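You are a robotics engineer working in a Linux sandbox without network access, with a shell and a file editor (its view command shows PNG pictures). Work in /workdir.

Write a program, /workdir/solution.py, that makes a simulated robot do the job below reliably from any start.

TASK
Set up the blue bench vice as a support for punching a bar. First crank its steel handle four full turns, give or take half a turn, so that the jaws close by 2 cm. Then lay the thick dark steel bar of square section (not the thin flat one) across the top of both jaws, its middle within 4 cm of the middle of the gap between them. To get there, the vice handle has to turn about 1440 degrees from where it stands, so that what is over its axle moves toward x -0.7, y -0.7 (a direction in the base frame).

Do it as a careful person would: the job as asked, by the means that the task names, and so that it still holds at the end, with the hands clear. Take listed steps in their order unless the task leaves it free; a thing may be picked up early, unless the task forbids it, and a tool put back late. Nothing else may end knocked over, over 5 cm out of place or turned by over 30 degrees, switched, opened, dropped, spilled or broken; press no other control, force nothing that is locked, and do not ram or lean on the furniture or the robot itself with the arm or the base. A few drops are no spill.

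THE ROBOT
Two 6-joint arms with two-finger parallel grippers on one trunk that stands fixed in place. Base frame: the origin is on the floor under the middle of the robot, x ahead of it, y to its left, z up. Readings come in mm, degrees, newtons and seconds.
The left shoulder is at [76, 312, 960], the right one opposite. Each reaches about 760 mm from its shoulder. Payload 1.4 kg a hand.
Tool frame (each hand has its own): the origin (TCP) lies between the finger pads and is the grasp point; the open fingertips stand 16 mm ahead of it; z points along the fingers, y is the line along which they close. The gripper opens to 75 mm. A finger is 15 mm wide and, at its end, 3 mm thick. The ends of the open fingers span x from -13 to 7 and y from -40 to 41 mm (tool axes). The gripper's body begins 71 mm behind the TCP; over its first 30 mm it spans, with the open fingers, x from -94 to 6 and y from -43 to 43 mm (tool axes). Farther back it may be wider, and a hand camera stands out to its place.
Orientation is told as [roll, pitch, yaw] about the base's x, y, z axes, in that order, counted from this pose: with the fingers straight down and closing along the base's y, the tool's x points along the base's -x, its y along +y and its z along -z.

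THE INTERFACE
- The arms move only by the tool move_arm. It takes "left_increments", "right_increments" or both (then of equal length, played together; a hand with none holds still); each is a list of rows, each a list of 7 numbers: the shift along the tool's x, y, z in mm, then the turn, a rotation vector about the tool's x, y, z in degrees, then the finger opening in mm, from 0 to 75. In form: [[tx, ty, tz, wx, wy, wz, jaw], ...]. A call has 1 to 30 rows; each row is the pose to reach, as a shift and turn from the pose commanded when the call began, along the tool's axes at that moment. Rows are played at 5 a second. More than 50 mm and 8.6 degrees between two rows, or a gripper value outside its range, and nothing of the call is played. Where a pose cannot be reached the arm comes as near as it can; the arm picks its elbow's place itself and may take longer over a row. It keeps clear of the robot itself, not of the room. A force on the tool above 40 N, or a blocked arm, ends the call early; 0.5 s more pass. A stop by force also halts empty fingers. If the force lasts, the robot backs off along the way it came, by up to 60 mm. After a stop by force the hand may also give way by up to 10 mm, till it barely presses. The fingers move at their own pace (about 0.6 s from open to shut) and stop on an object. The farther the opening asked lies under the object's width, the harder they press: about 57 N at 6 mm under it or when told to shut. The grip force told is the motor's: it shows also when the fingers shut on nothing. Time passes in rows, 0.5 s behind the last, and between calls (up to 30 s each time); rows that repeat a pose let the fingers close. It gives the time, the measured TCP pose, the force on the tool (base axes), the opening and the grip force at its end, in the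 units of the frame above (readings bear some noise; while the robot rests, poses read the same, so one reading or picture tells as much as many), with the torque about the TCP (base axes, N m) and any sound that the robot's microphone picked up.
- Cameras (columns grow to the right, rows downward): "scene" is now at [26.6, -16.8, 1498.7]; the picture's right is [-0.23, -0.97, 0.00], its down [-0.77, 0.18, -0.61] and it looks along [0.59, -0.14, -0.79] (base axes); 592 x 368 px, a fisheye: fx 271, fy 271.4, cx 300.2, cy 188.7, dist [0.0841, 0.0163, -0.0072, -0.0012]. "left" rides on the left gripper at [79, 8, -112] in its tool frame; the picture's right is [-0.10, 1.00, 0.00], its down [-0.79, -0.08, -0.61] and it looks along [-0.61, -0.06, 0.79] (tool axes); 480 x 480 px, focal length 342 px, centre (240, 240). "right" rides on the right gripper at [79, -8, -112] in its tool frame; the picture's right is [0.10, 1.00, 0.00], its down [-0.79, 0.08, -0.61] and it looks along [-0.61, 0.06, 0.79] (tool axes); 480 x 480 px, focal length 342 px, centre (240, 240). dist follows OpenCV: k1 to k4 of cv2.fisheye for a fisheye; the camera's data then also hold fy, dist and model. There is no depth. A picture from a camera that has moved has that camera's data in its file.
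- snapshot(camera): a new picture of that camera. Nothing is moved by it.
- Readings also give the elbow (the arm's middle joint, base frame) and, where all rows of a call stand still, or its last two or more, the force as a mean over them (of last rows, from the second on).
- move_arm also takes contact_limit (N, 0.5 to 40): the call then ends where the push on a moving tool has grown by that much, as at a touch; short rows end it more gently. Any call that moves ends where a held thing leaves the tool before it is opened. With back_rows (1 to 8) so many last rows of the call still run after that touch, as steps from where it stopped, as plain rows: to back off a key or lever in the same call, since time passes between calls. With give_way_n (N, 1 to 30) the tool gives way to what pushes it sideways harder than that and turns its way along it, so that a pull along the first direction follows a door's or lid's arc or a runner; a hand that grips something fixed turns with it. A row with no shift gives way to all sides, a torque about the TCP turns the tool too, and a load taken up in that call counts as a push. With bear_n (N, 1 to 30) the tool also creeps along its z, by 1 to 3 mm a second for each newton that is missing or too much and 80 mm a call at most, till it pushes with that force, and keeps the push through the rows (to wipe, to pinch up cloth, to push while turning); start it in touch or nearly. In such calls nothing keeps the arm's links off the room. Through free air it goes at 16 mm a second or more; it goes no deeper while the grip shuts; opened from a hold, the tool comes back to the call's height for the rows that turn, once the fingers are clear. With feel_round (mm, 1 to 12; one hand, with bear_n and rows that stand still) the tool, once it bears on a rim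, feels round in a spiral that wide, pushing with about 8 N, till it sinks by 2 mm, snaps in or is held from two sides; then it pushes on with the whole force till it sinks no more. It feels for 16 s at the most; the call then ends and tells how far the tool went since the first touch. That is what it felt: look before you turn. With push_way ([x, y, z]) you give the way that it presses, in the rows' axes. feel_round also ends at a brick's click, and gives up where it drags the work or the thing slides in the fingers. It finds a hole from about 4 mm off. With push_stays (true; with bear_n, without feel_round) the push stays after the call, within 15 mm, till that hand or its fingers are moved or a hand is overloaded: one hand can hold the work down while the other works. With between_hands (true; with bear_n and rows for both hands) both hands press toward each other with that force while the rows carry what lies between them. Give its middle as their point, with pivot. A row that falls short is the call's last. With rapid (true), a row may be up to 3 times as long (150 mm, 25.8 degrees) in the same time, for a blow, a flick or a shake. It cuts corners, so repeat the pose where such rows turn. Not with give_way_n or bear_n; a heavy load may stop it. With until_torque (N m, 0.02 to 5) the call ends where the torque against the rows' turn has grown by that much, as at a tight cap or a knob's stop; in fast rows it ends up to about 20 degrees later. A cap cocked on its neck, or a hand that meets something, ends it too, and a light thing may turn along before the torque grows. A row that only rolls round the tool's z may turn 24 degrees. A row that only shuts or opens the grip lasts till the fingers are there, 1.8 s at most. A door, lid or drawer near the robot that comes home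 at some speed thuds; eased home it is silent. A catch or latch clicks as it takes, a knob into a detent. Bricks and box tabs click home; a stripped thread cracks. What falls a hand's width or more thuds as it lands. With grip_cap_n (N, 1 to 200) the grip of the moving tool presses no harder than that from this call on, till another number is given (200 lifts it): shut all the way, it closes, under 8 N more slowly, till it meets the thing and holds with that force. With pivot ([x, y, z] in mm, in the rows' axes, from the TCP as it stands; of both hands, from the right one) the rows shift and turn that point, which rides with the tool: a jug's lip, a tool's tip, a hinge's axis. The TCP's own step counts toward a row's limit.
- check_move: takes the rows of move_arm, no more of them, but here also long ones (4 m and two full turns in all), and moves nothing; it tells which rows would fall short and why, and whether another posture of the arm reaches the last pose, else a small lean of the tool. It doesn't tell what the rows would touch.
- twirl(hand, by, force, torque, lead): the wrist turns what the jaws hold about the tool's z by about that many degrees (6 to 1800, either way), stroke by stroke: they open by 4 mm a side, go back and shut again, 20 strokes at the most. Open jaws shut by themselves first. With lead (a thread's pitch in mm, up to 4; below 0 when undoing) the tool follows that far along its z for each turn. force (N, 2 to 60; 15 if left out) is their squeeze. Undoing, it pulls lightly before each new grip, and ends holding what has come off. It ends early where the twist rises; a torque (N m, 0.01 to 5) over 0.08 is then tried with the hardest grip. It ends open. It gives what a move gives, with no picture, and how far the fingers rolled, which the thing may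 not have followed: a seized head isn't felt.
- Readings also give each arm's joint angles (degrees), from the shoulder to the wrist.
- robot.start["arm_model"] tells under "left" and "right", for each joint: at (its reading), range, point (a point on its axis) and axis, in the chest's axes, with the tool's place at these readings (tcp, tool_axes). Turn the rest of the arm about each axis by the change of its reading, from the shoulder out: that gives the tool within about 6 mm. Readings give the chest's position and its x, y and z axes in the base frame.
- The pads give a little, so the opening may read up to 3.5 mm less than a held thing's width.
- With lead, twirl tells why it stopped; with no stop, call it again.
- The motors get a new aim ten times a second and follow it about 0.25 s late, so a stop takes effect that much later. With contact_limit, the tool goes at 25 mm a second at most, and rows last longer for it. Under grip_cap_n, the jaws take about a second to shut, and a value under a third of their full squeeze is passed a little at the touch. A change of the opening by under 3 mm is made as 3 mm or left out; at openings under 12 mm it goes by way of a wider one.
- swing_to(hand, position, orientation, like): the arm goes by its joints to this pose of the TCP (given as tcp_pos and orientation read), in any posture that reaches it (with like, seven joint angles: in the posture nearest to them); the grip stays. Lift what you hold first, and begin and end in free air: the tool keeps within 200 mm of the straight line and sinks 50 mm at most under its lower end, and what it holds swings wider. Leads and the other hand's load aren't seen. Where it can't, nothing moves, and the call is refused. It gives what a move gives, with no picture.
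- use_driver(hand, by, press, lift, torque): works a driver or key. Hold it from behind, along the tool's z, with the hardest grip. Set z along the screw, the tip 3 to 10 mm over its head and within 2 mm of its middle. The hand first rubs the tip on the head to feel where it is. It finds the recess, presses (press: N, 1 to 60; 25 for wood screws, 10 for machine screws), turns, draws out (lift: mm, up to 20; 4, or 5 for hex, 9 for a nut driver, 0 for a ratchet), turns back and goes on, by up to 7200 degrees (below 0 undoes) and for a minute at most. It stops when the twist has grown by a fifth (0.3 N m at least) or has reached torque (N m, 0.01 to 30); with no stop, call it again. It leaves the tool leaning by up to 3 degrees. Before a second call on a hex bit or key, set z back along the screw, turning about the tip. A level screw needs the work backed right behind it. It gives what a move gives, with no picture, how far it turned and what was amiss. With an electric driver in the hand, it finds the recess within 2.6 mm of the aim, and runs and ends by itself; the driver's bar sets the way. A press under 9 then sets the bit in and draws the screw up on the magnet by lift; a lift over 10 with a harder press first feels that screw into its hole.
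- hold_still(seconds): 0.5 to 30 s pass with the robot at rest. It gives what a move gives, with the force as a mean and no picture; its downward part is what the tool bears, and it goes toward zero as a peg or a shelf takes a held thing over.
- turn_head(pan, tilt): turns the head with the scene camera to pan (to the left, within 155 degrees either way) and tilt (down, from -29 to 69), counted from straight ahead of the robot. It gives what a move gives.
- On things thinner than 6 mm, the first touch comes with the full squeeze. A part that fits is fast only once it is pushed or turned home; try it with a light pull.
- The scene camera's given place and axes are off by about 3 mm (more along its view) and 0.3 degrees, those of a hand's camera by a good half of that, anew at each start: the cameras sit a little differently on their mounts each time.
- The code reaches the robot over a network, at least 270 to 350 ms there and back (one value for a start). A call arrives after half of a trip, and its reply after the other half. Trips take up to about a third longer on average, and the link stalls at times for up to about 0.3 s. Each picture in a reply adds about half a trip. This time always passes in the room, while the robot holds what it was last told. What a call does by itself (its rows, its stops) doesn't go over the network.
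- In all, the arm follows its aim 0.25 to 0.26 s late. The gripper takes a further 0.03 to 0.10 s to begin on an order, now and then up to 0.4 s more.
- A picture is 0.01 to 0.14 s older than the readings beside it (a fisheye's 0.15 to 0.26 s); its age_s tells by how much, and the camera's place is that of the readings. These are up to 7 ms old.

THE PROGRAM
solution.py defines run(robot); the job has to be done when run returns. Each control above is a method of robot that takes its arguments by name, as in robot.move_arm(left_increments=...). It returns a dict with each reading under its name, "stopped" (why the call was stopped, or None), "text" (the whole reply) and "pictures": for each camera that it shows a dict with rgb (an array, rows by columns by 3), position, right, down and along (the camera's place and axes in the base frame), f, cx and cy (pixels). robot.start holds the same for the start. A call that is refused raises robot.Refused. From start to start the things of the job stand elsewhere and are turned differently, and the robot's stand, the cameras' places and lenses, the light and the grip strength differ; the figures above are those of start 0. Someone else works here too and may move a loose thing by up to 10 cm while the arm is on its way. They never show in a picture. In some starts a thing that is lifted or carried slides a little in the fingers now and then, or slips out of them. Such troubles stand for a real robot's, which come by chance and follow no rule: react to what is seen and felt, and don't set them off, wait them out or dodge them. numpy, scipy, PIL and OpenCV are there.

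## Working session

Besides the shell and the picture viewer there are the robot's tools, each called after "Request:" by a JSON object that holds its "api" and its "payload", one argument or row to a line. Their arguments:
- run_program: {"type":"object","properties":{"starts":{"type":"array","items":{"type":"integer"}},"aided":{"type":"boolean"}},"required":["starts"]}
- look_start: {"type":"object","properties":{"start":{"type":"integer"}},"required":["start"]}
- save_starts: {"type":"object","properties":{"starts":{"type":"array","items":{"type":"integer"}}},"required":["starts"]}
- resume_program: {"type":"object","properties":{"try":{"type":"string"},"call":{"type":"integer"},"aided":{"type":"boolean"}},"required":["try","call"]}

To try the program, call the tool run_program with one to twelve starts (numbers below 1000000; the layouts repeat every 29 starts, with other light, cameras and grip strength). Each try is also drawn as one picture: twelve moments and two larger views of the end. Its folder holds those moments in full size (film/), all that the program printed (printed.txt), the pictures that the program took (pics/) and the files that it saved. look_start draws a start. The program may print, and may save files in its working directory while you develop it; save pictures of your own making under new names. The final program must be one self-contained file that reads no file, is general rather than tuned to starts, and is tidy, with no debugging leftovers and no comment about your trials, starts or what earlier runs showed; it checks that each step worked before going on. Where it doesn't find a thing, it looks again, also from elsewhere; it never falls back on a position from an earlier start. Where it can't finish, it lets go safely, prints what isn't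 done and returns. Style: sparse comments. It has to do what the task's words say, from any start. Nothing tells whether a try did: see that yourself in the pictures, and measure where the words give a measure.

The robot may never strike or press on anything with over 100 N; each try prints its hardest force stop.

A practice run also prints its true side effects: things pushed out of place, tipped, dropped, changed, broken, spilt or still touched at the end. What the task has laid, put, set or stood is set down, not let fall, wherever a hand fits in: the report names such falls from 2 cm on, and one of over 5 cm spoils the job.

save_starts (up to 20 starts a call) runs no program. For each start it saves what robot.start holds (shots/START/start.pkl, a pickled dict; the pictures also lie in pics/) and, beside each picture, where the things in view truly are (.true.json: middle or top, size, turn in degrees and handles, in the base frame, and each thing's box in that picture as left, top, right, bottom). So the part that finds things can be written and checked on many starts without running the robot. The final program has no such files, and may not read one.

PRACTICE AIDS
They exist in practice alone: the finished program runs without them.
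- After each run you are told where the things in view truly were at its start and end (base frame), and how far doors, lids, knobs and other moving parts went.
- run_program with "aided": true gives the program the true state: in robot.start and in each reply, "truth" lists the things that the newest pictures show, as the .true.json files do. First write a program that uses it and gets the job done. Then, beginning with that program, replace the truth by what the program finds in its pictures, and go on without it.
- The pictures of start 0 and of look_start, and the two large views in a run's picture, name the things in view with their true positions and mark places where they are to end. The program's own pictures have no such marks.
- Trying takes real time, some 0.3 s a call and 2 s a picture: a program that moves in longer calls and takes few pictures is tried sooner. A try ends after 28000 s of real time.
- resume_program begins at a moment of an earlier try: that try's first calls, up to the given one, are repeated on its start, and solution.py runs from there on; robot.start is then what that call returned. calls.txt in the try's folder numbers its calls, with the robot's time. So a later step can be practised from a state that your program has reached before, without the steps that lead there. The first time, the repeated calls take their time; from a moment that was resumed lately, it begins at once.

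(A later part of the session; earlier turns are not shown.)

Request:
{"api": "run_program", "payload": {
  "starts": [6028,6029,6030,6031,123457,250001,377777,481516,592653,700700,838383,999001]
}}

```text
start 6028: the program ran to its end; ended at 309 s after 135 calls; force stops 0; side effects: none; picture: runs/035_start6028/film.png
truly, at the start (base frame, mm): vice handle middle [550.0, 172.0, 810.0], turned to -0.0 degrees (shut 0.0, open 2448.0); square steel bar middle [486.0, -139.0, 771.0], turned -131.0 degrees; vice jaw middle [610.0, 111.0, 825.0], slid to -0.0 (shut 0.0, open 34.0)
truly, at the end (base frame, mm): vice handle middle [564.0, 158.0, 810.0], turned to 1435.7 degrees (shut 0.0, open 2448.0); square steel bar middle [615.0, 106.0, 899.0], turned 134.0 degrees; vice jaw middle [624.0, 97.0, 825.0], slid to 19.9 (shut 0.0, open 34.0); work gloves middle [375.0, 729.0, 973.0], turned 35.0 degrees; top tool cabinet drawer middle [219.0, 784.0, 872.0], slid to 0.0 (shut 0.0, open 375.0); second tool cabinet drawer middle [219.0, 784.0, 779.0], slid to 0.0 (shut 0.0, open 375.0)
truly, parts that move: vice handle turns from 0 (shut) to 2448 (open) degrees: -0 at the start, -0 to 1435.7 on the way, 1435.7 at the end; vice jaw slides from 0 (shut) to 34 (open) mm: -0 at the start, -0 to 19.9 on the way, 19.9 at the end; top tool cabinet drawer slides from 0 (shut) to 375 (open) mm: 0 at the start, 0 to 0 on the way, 0 at the end; second tool cabinet drawer slides from 0 (shut) to 375 (open) mm: 0 at the start, 0 to 0 on the way, 0 at the end
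Done: the jaws are closed by 4 turns and the bar lies across them.

start 6029: the program ran to its end; ended at 234 s after 105 calls; force stops 0; side effects: none; picture: runs/035_start6029/film.png
truly, at the start (base frame, mm): vice handle middle [479.0, 172.0, 810.0], turned to -0.0 degrees (shut 0.0, open 2448.0); square steel bar middle [415.0, -98.0, 771.0], turned -65.0 degrees; vice jaw middle [540.0, 111.0, 825.0], slid to -0.0 (shut 0.0, open 34.0); work gloves middle [304.0, 729.0, 973.0], turned 35.0 degrees; top tool cabinet drawer middle [148.0, 784.0, 872.0], slid to 0.0 (shut 0.0, open 375.0); second tool cabinet drawer middle [148.0, 784.0, 779.0], slid to 0.0 (shut 0.0, open 375.0); ear defenders middle [141.0, 919.0, 1001.0], turned -25.0 degrees
truly, at the end (base frame, mm): vice handle middle [493.0, 158.0, 810.0], turned to 1441.9 degrees (shut 0.0, open 2448.0); square steel bar middle [544.0, 110.0, 899.0], turned -46.0 degrees; vice jaw middle [554.0, 97.0, 825.0], slid to 20.0 (shut 0.0, open 34.0); work gloves middle [304.0, 729.0, 973.0], turned 35.0 degrees; top tool cabinet drawer middle [148.0, 784.0, 872.0], slid to 0.0 (shut 0.0, open 375.0); ear defenders middle [141.0, 919.0, 1001.0], turned -25.0 degrees; second tool cabinet drawer middle [148.0, 784.0, 779.0], slid to 0.0 (shut 0.0, open 375.0)
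truly, parts that move: vice handle turns from 0 (shut) to 2448 (open) degrees: -0 at the start, -0 to 1441.9 on the way, 1441.9 at the end; vice jaw slides from 0 (shut) to 34 (open) mm: -0 at the start, -0 to 20 on the way, 20 at the end; top tool cabinet drawer slides from 0 (shut) to 375 (open) mm: 0 at the start, 0 to 0 on the way, 0 at the end; second tool cabinet drawer slides from 0 (shut) to 375 (open) mm: 0 at the start, 0 to 0 on the way, 0 at the end
Done: the jaws are closed by 4 turns and the bar lies across them.

start 6030: the program ran to its end; ended at 222 s after 99 calls; force stops 0; side effects: none; picture: runs/035_start6030/film.png
truly, at the start (base frame, mm): vice handle middle [317.0, 510.0, 810.0], turned to -0.0 degrees (shut 0.0, open 2448.0); square steel bar middle [490.0, 241.0, 771.0], turned -180.0 degrees; vice jaw middle [403.0, 510.0, 825.0], slid to -0.0 (shut 0.0, open 34.0); open tin of paste wax middle [500.0, 700.0, 769.0], turned 0.0 degrees
truly, at the end (base frame, mm): vice handle middle [337.0, 510.0, 810.0], turned to 1461.1 degrees (shut 0.0, open 2448.0); square steel bar middle [408.0, 512.0, 899.0], turned -177.0 degrees; vice jaw middle [423.0, 510.0, 825.0], slid to 20.3 (shut 0.0, open 34.0)
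truly, parts that move: vice handle turns from 0 (shut) to 2448 (open) degrees: -0 at the start, -0 to 1461.1 on the way, 1461.1 at the end; vice jaw slides from 0 (shut) to 34 (open) mm: -0 at the start, -0 to 20.3 on the way, 20.3 at the end
Done: the jaws are closed by 4 turns and the bar lies across them.

start 6031: the program ran to its end; ended at 234 s after 101 calls; force stops 0; side effects: none; picture: runs/035_start6031/film.png
truly, at the start (base frame, mm): vice handle middle [479.0, 172.0, 810.0], turned to -0.0 degrees (shut 0.0, open 2448.0); square steel bar middle [489.0, -36.0, 771.0], turned 164.0 degrees; vice jaw middle [539.0, 111.0, 825.0], slid to -0.0 (shut 0.0, open 34.0)
truly, at the end (base frame, mm): vice handle middle [493.0, 158.0, 810.0], turned to 1452.4 degrees (shut 0.0, open 2448.0); square steel bar middle [549.0, 103.0, 899.0], turned 135.0 degrees; vice jaw middle [554.0, 97.0, 825.0], slid to 20.2 (shut 0.0, open 34.0); work gloves middle [304.0, 730.0, 973.0], turned 35.0 degrees; top tool cabinet drawer middle [148.0, 784.0, 872.0], slid to 0.0 (shut 0.0, open 375.0); ear defenders middle [141.0, 919.0, 1001.0], turned -25.0 degrees; second tool cabinet drawer middle [148.0, 784.0, 779.0], slid to 0.0 (shut 0.0, open 375.0)
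truly, parts that move: vice handle turns from 0 (shut) to 2448 (open) degrees: -0 at the start, -0 to 1452.4 on the way, 1452.4 at the end; vice jaw slides from 0 (shut) to 34 (open) mm: -0 at the start, -0 to 20.2 on the way, 20.2 at the end; top tool cabinet drawer slides from 0 (shut) to 375 (open) mm: 0 at the start, 0 to 0 on the way, 0 at the end; second tool cabinet drawer slides from 0 (shut) to 375 (open) mm: 0 at the start, 0 to 0 on the way, 0 at the end
Done: the jaws are closed by 4 turns and the bar lies across them.

start 123457: the program ran to its end; ended at 293 s after 134 calls; force stops 0; side effects: none; picture: runs/035_start123457/film.png
truly, at the start (base frame, mm): vice handle middle [514.0, 136.0, 810.0], turned to -0.0 degrees (shut 0.0, open 2448.0); square steel bar middle [570.0, -132.0, 771.0], turned 54.0 degrees; vice jaw middle [575.0, 76.0, 825.0], slid to -0.0 (shut 0.0, open 34.0); work gloves middle [340.0, 694.0, 973.0], turned 35.0 degrees; top tool cabinet drawer middle [183.0, 749.0, 872.0], slid to 0.0 (shut 0.0, open 375.0); second tool cabinet drawer middle [183.0, 749.0, 779.0], slid to 0.0 (shut 0.0, open 375.0); ear defenders middle [177.0, 884.0, 1001.0], turned -25.0 degrees; third tool cabinet drawer middle [183.0, 749.0, 685.0], slid to 0.0 (shut 0.0, open 375.0)
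truly, at the end (base frame, mm): vice handle middle [528.0, 122.0, 810.0], turned to 1443.8 degrees (shut 0.0, open 2448.0); square steel bar middle [580.0, 70.0, 899.0], turned -46.0 degrees; vice jaw middle [589.0, 61.0, 825.0], slid to 20.1 (shut 0.0, open 34.0); work gloves middle [340.0, 694.0, 973.0], turned 35.0 degrees; top tool cabinet drawer middle [183.0, 749.0, 872.0], slid to 0.0 (shut 0.0, open 375.0); ear defenders middle [177.0, 884.0, 1001.0], turned -25.0 degrees; second tool cabinet drawer middle [183.0, 749.0, 779.0], slid to 0.0 (shut 0.0, open 375.0)
truly, parts that move: vice handle turns from 0 (shut) to 2448 (open) degrees: -0 at the start, -0 to 1443.8 on the way, 1443.8 at the end; vice jaw slides from 0 (shut) to 34 (open) mm: -0 at the start, -0 to 20.1 on the way, 20.1 at the end; top tool cabinet drawer slides from 0 (shut) to 375 (open) mm: 0 at the start, 0 to 0 on the way, 0 at the end; second tool cabinet drawer slides from 0 (shut) to 375 (open) mm: 0 at the start, 0 to 0 on the way, 0 at the end; third tool cabinet drawer slides from 0 (shut) to 375 (open) mm: 0 at the start, 0 to 0 on the way, 0 at the end
Done: the jaws are closed by 4 turns and the bar lies across them.

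start 250001: the program ran to its end; ended at 282 s after 130 calls; force stops 0; side effects: none; picture: runs/035_start250001/film.png
truly, at the start (base frame, mm): vice handle middle [550.0, 172.0, 810.0], turned to -0.0 degrees (shut 0.0, open 2448.0); square steel bar middle [512.0, -211.0, 771.0], turned 103.0 degrees; vice jaw middle [610.0, 111.0, 825.0], slid to -0.0 (shut 0.0, open 34.0); work gloves middle [375.0, 729.0, 973.0], turned 35.0 degrees; top tool cabinet drawer middle [219.0, 784.0, 872.0], slid to 0.0 (shut 0.0, open 375.0); second tool cabinet drawer middle [219.0, 784.0, 779.0], slid to 0.0 (shut 0.0, open 375.0); ear defenders middle [212.0, 919.0, 1001.0], turned -25.0 degrees
truly, at the end (base frame, mm): vice handle middle [564.0, 158.0, 810.0], turned to 1438.3 degrees (shut 0.0, open 2448.0); square steel bar middle [615.0, 106.0, 899.0], turned 134.0 degrees; vice jaw middle [624.0, 97.0, 825.0], slid to 20.0 (shut 0.0, open 34.0); work gloves middle [375.0, 729.0, 973.0], turned 35.0 degrees; top tool cabinet drawer middle [219.0, 784.0, 872.0], slid to 0.0 (shut 0.0, open 375.0); second tool cabinet drawer middle [219.0, 784.0, 779.0], slid to 0.0 (shut 0.0, open 375.0)
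truly, parts that move: vice handle turns from 0 (shut) to 2448 (open) degrees: -0 at the start, -0 to 1438.3 on the way, 1438.3 at the end; vice jaw slides from 0 (shut) to 34 (open) mm: -0 at the start, -0 to 20 on the way, 20 at the end; top tool cabinet drawer slides from 0 (shut) to 375 (open) mm: 0 at the start, 0 to 0 on the way, 0 at the end; second tool cabinet drawer slides from 0 (shut) to 375 (open) mm: 0 at the start, 0 to 0 on the way, 0 at the end
Done: the jaws are closed by 4 turns and the bar lies across them.

start 377777: the program ran to its end; ended at 299 s after 130 calls; force stops 0; side effects: none; picture: runs/035_start377777/film.png
truly, at the start (base frame, mm): vice handle middle [620.0, 101.0, 810.0], turned to -0.0 degrees (shut 0.0, open 2448.0); square steel bar middle [557.0, -230.0, 771.0], turned 168.0 degrees; vice jaw middle [681.0, 41.0, 825.0], slid to -0.0 (shut 0.0, open 34.0); work gloves middle [446.0, 659.0, 973.0], turned 35.0 degrees; top tool cabinet drawer middle [289.0, 714.0, 872.0], slid to 0.0 (shut 0.0, open 375.0); second tool cabinet drawer middle [289.0, 714.0, 779.0], slid to 0.0 (shut 0.0, open 375.0); third tool cabinet drawer middle [289.0, 714.0, 685.0], slid to 0.0 (shut 0.0, open 375.0)
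truly, at the end (base frame, mm): vice handle middle [634.0, 87.0, 810.0], turned to 1441.0 degrees (shut 0.0, open 2448.0); square steel bar middle [694.0, 27.0, 899.0], turned 135.0 degrees; vice jaw middle [695.0, 26.0, 825.0], slid to 20.0 (shut 0.0, open 34.0); top tool cabinet drawer middle [289.0, 714.0, 872.0], slid to 0.0 (shut 0.0, open 375.0); work gloves middle [446.0, 659.0, 973.0], turned 35.0 degrees; ear defenders middle [283.0, 849.0, 1001.0], turned -25.0 degrees; second tool cabinet drawer middle [289.0, 714.0, 779.0], slid to 0.0 (shut 0.0, open 375.0)
truly, parts that move: vice handle turns from 0 (shut) to 2448 (open) degrees: -0 at the start, -0 to 1441 on the way, 1441 at the end; vice jaw slides from 0 (shut) to 34 (open) mm: -0 at the start, -0 to 20 on the way, 20 at the end; top tool cabinet drawer slides from 0 (shut) to 375 (open) mm: 0 at the start, 0 to 0 on the way, 0 at the end; second tool cabinet drawer slides from 0 (shut) to 375 (open) mm: 0 at the start, 0 to 0 on the way, 0 at the end; third tool cabinet drawer slides from 0 (shut) to 375 (open) mm: 0 at the start, 0 to 0 on the way, 0 at the end
Done: the jaws are closed by 4 turns and the bar lies across them.

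start 481516: the program ran to its end; ended at 301 s after 129 calls; force stops 0; side effects: none; picture: runs/035_start481516/film.png
truly, at the start (base frame, mm): vice handle middle [550.0, 172.0, 810.0], turned to -0.0 degrees (shut 0.0, open 2448.0); square steel bar middle [507.0, -153.0, 771.0], turned 62.0 degrees; vice jaw middle [610.0, 111.0, 825.0], slid to -0.0 (shut 0.0, open 34.0); work gloves middle [375.0, 729.0, 973.0], turned 35.0 degrees; top tool cabinet drawer middle [219.0, 784.0, 872.0], slid to 0.0 (shut 0.0, open 375.0); second tool cabinet drawer middle [219.0, 784.0, 779.0], slid to 0.0 (shut 0.0, open 375.0); ear defenders middle [212.0, 919.0, 1001.0], turned -25.0 degrees; third tool cabinet drawer middle [219.0, 784.0, 685.0], slid to 0.0 (shut 0.0, open 375.0)
truly, at the end (base frame, mm): vice handle middle [564.0, 158.0, 810.0], turned to 1435.8 degrees (shut 0.0, open 2448.0); square steel bar middle [620.0, 101.0, 899.0], turned -45.0 degrees; vice jaw middle [624.0, 97.0, 825.0], slid to 19.9 (shut 0.0, open 34.0); work gloves middle [375.0, 729.0, 973.0], turned 35.0 degrees; top tool cabinet drawer middle [219.0, 784.0, 872.0], slid to 0.0 (shut 0.0, open 375.0); second tool cabinet drawer middle [219.0, 784.0, 779.0], slid to 0.0 (shut 0.0, open 375.0)
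truly, parts that move: vice handle turns from 0 (shut) to 2448 (open) degrees: -0 at the start, -0 to 1435.8 on the way, 1435.8 at the end; vice jaw slides from 0 (shut) to 34 (open) mm: -0 at the start, -0 to 19.9 on the way, 19.9 at the end; top tool cabinet drawer slides from 0 (shut) to 375 (open) mm: 0 at the start, 0 to 0 on the way, 0 at the end; second tool cabinet drawer slides from 0 (shut) to 375 (open) mm: 0 at the start, 0 to 0 on the way, 0 at the end; third tool cabinet drawer slides from 0 (shut) to 375 (open) mm: 0 at the start, 0 to 0 on the way, 0 at the end
Done: the jaws are closed by 4 turns and the bar lies across them.

start 592653: the program ran to its end; ended at 294 s after 127 calls; force stops 0; side effects: none; picture: runs/035_start592653/film.png
truly, at the start (base frame, mm): vice handle middle [585.0, 137.0, 810.0], turned to -0.0 degrees (shut 0.0, open 2448.0); square steel bar middle [506.0, -203.0, 771.0], turned 67.0 degrees; vice jaw middle [646.0, 76.0, 825.0], slid to -0.0 (shut 0.0, open 34.0); work gloves middle [410.0, 694.0, 973.0], turned 35.0 degrees; top tool cabinet drawer middle [254.0, 749.0, 872.0], slid to 0.0 (shut 0.0, open 375.0); second tool cabinet drawer middle [254.0, 749.0, 779.0], slid to 0.0 (shut 0.0, open 375.0); ear defenders middle [247.0, 884.0, 1001.0], turned -25.0 degrees; third tool cabinet drawer middle [254.0, 749.0, 685.0], slid to 0.0 (shut 0.0, open 375.0)
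truly, at the end (base frame, mm): vice handle middle [599.0, 123.0, 810.0], turned to 1436.5 degrees (shut 0.0, open 2448.0); square steel bar middle [653.0, 73.0, 899.0], turned -44.0 degrees; vice jaw middle [660.0, 62.0, 825.0], slid to 20.0 (shut 0.0, open 34.0); work gloves middle [410.0, 694.0, 973.0], turned 35.0 degrees; top tool cabinet drawer middle [254.0, 749.0, 872.0], slid to 0.0 (shut 0.0, open 375.0); second tool cabinet drawer middle [254.0, 749.0, 779.0], slid to 0.0 (shut 0.0, open 375.0)
truly, parts that move: vice handle turns from 0 (shut) to 2448 (open) degrees: -0 at the start, -0 to 1436.5 on the way, 1436.5 at the end; vice jaw slides from 0 (shut) to 34 (open) mm: -0 at the start, -0 to 20 on the way, 20 at the end; top tool cabinet drawer slides from 0 (shut) to 375 (open) mm: 0 at the start, 0 to 0 on the way, 0 at the end; second tool cabinet drawer slides from 0 (shut) to 375 (open) mm: 0 at the start, 0 to 0 on the way, 0 at the end; third tool cabinet drawer slides from 0 (shut) to 375 (open) mm: 0 at the start, 0 to 0 on the way, 0 at the end
Done: the jaws are closed by 4 turns and the bar lies across them.

start 700700: the program ran to its end; ended at 283 s after 125 calls; force stops 0; side effects: none; picture: runs/035_start700700/film.png
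truly, at the start (base frame, mm): vice handle middle [479.0, 172.0, 810.0], turned to -0.0 degrees (shut 0.0, open 2448.0); square steel bar middle [557.0, -98.0, 771.0], turned -151.0 degrees; vice jaw middle [539.0, 111.0, 825.0], slid to -0.0 (shut 0.0, open 34.0); work gloves middle [304.0, 730.0, 973.0], turned 35.0 degrees; top tool cabinet drawer middle [148.0, 784.0, 872.0], slid to 0.0 (shut 0.0, open 375.0); second tool cabinet drawer middle [148.0, 784.0, 779.0], slid to 0.0 (shut 0.0, open 375.0); ear defenders middle [141.0, 919.0, 1001.0], turned -25.0 degrees; third tool cabinet drawer middle [148.0, 784.0, 685.0], slid to 0.0 (shut 0.0, open 375.0)
truly, at the end (base frame, mm): vice handle middle [493.0, 158.0, 810.0], turned to 1434.5 degrees (shut 0.0, open 2448.0); square steel bar middle [542.0, 109.0, 899.0], turned 135.0 degrees; vice jaw middle [554.0, 97.0, 825.0], slid to 19.9 (shut 0.0, open 34.0); work gloves middle [304.0, 730.0, 973.0], turned 35.0 degrees; top tool cabinet drawer middle [148.0, 784.0, 872.0], slid to 0.0 (shut 0.0, open 375.0); ear defenders middle [141.0, 919.0, 1001.0], turned -25.0 degrees; second tool cabinet drawer middle [148.0, 784.0, 779.0], slid to 0.0 (shut 0.0, open 375.0)
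truly, parts that move: vice handle turns from 0 (shut) to 2448 (open) degrees: -0 at the start, -0 to 1434.5 on the way, 1434.5 at the end; vice jaw slides from 0 (shut) to 34 (open) mm: -0 at the start, -0 to 19.9 on the way, 19.9 at the end; top tool cabinet drawer slides from 0 (shut) to 375 (open) mm: 0 at the start, 0 to 0 on the way, 0 at the end; second tool cabinet drawer slides from 0 (shut) to 375 (open) mm: 0 at the start, 0 to 0 on the way, 0 at the end; third tool cabinet drawer slides from 0 (shut) to 375 (open) mm: 0 at the start, 0 to 0 on the way, 0 at the end
Done: the jaws are closed by 4 turns and the bar lies across them.

start 838383: the program ran to its end; ended at 312 s after 135 calls; force stops 0; side effects: none; picture: runs/035_start838383/film.png
truly, at the start (base frame, mm): vice handle middle [585.0, 136.0, 810.0], turned to -0.0 degrees (shut 0.0, open 2448.0); square steel bar middle [569.0, -190.0, 771.0], turned -125.0 degrees; vice jaw middle [646.0, 76.0, 825.0], slid to -0.0 (shut 0.0, open 34.0); work gloves middle [410.0, 694.0, 973.0], turned 35.0 degrees; top tool cabinet drawer middle [254.0, 749.0, 872.0], slid to 0.0 (shut 0.0, open 375.0); second tool cabinet drawer middle [254.0, 749.0, 779.0], slid to 0.0 (shut 0.0, open 375.0); ear defenders middle [247.0, 884.0, 1001.0], turned -25.0 degrees; third tool cabinet drawer middle [254.0, 749.0, 685.0], slid to 0.0 (shut 0.0, open 375.0)
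truly, at the end (base frame, mm): vice handle middle [599.0, 122.0, 810.0], turned to 1436.2 degrees (shut 0.0, open 2448.0); square steel bar middle [651.0, 69.0, 899.0], turned 141.0 degrees; vice jaw middle [660.0, 62.0, 825.0], slid to 19.9 (shut 0.0, open 34.0); work gloves middle [410.0, 694.0, 973.0], turned 35.0 degrees; top tool cabinet drawer middle [254.0, 749.0, 872.0], slid to 0.0 (shut 0.0, open 375.0); second tool cabinet drawer middle [254.0, 749.0, 779.0], slid to 0.0 (shut 0.0, open 375.0)
truly, parts that move: vice handle turns from 0 (shut) to 2448 (open) degrees: -0 at the start, -0 to 1436.2 on the way, 1436.2 at the end; vice jaw slides from 0 (shut) to 34 (open) mm: -0 at the start, -0 to 19.9 on the way, 19.9 at the end; top tool cabinet drawer slides from 0 (shut) to 375 (open) mm: 0 at the start, 0 to 0 on the way, 0 at the end; second tool cabinet drawer slides from 0 (shut) to 375 (open) mm: 0 at the start, 0 to 0 on the way, 0 at the end; third tool cabinet drawer slides from 0 (shut) to 375 (open) mm: 0 at the start, 0 to 0 on the way, 0 at the end
Done: the jaws are closed by 4 turns and the bar lies across them.

start 999001: the program ran to its end; ended at 299 s after 133 calls; force stops 0; side effects: none; picture: runs/035_start999001/film.png
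truly, at the start (base frame, mm): vice handle middle [585.0, 137.0, 810.0], turned to -0.0 degrees (shut 0.0, open 2448.0); square steel bar middle [506.0, -203.0, 771.0], turned 67.0 degrees; vice jaw middle [646.0, 76.0, 825.0], slid to -0.0 (shut 0.0, open 34.0)
truly, at the end (base frame, mm): vice handle middle [599.0, 122.0, 810.0], turned to 1440.3 degrees (shut 0.0, open 2448.0); square steel bar middle [652.0, 70.0, 899.0], turned -45.0 degrees; vice jaw middle [660.0, 62.0, 825.0], slid to 20.0 (shut 0.0, open 34.0); work gloves middle [410.0, 694.0, 973.0], turned 35.0 degrees; top tool cabinet drawer middle [254.0, 749.0, 872.0], slid to 0.0 (shut 0.0, open 375.0); second tool cabinet drawer middle [254.0, 749.0, 779.0], slid to 0.0 (shut 0.0, open 375.0)
truly, parts that move: vice handle turns from 0 (shut) to 2448 (open) degrees: -0 at the start, -0 to 1440.3 on the way, 1440.3 at the end; vice jaw slides from 0 (shut) to 34 (open) mm: -0 at the start, -0 to 20 on the way, 20 at the end; top tool cabinet drawer slides from 0 (shut) to 375 (open) mm: 0 at the start, 0 to 0 on the way, 0 at the end; second tool cabinet drawer slides from 0 (shut) to 375 (open) mm: 0 at the start, 0 to 0 on the way, 0 at the end
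Done: the jaws are closed by 4 turns and the bar lies across them.
```

View /workdir/runs/035_start999001/film.png

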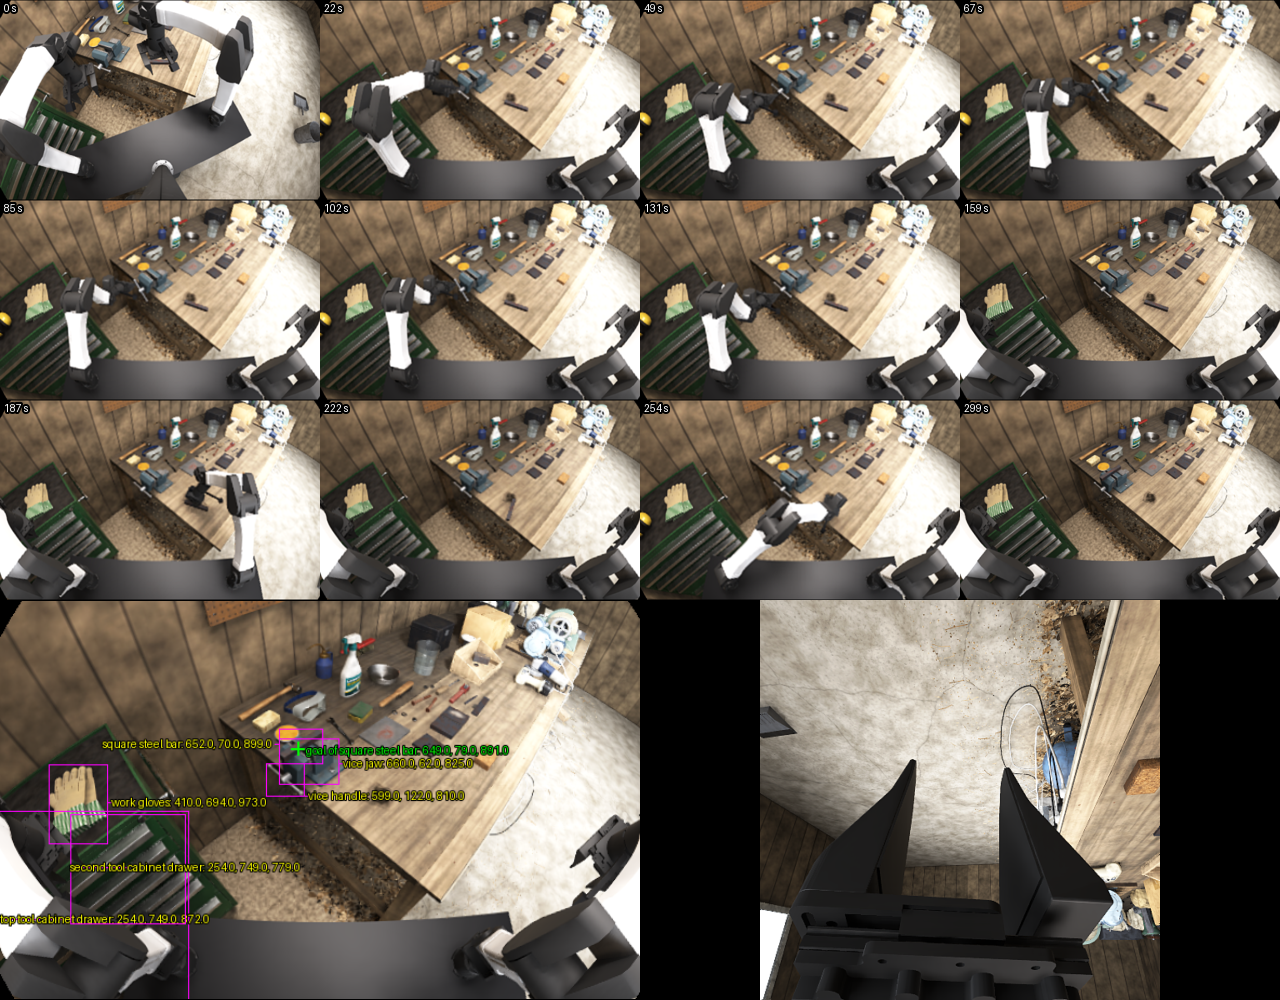

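```bash
cd /workdir && cmp solution.py runs/035_start999001/solution.py && cmp solution.py runs/032_start5036/solution.py && echo same; grep -n 'TRACE\|SHOW\|truth\|open(\|pickle' solution.py; python -m pyflakes solution.py 2>&1 | head; cat runs/03[2-5]_*/printed.txt | sort | uniq -c; grep -L '^Done' runs/0{17,19,21,23,26,27,31}_*/printed.txt 2>/dev/null
```

```text
same
python3.13: No module named pyflakes
     39 Done: the jaws are closed by 4 turns and the bar lies across them.
runs/021_start2004/printed.txt
runs/023_start3030/printed.txt
runs/031_start5036/printed.txt
```

```bash
cd /workdir && ls -d runs/*2004; for r in runs/*2004; do echo "== $r"; ls $r | tr '\n' ' '; echo; wc -l < $r/solution.py; head -c 600 $r/printed.txt; echo; head -3 $r/calls.txt | cut -c1-160; tail -2 $r/calls.txt | cut -c1-160; done; echo; cat runs/021_start2004/solution.py | tail -15; for n in 017 019 023 026 027 031; do echo $n $(ls -d runs/${n}_* | wc -l) $(grep -l '^Done' runs/${n}_*/printed.txt | wc -l); done
```

```text
runs/019_start2004
runs/020_start2004
runs/021_start2004
runs/022_start2004
== runs/019_start2004
calls.txt film film.png pics printed.txt solution.py 
1338
Trying again: the left arm was stopped on its way
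Done: the jaws are closed by 4 turns and the bar lies across them.

1 3.4 s move_arm
2 7.1 s move_arm
3 8.5 s turn_head
114 229.8 s snapshot
115 237.9 s move_arm
== runs/020_start2004
calls.txt film film.png log.pkl pics printed.txt solution.py trace.txt 
1397
Done: the jaws are closed by 4 turns and the bar lies across them.

1 3.4 s move_arm
2 7.2 s move_arm
3 8.6 s turn_head
101 193.1 s snapshot
102 200.6 s move_arm
== runs/021_start2004
calls.txt film film.png pics printed.txt solution.py 
3
time: 153.1
left_tcp_pos: [543.2, -37.8, 796.4]
left_orientation: [-1.5, -42.8, -45.1]
left_force: [0.3, -0.2, 1.1]
left_ft_torque: [0.03, 0.0, 0.0]
left_opening: 46.4
left_grasp_force: 0.0
left_joint angles: [32.9, 54.5, 0.0, 75.1, 8.5, 80.2, -9.1]
left_elbow: [257.2, 171.8, 1113.1]
left joints allow a turn about the tool's z of: [110.0, -130.0]
stops so far: 1, the hardest at 40 N
stopped in row 3 (left hand): the force on the tool passed its limit at 40 N (the readings are from after the stop); the commanded pose is now the measured one

1 3.4 s move_arm
2 7.1 s move_arm
3 8.5 s turn_head
80 153.3 s snapshot
81 153.8 s snapshot
== runs/022_start2004
calls.txt film film.png log.pkl pics printed.txt solution.py trace.txt 
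1402
Done: the jaws are closed by 4 turns and the bar lies across them.

1 3.3 s move_arm
2 7.2 s move_arm
3 8.6 s turn_head
102 207.0 s snapshot
103 216.7 s move_arm

def run(robot):
    print('\n'.join(l for l in robot.start['text'].split('\n') if not l.startswith(('right','chest','head'))))
    robot.snapshot(camera='left'); robot.snapshot(camera='scene')
017 12 12
019 12 12
023 12 11
026 12 12
027 12 12
031 12 11
```

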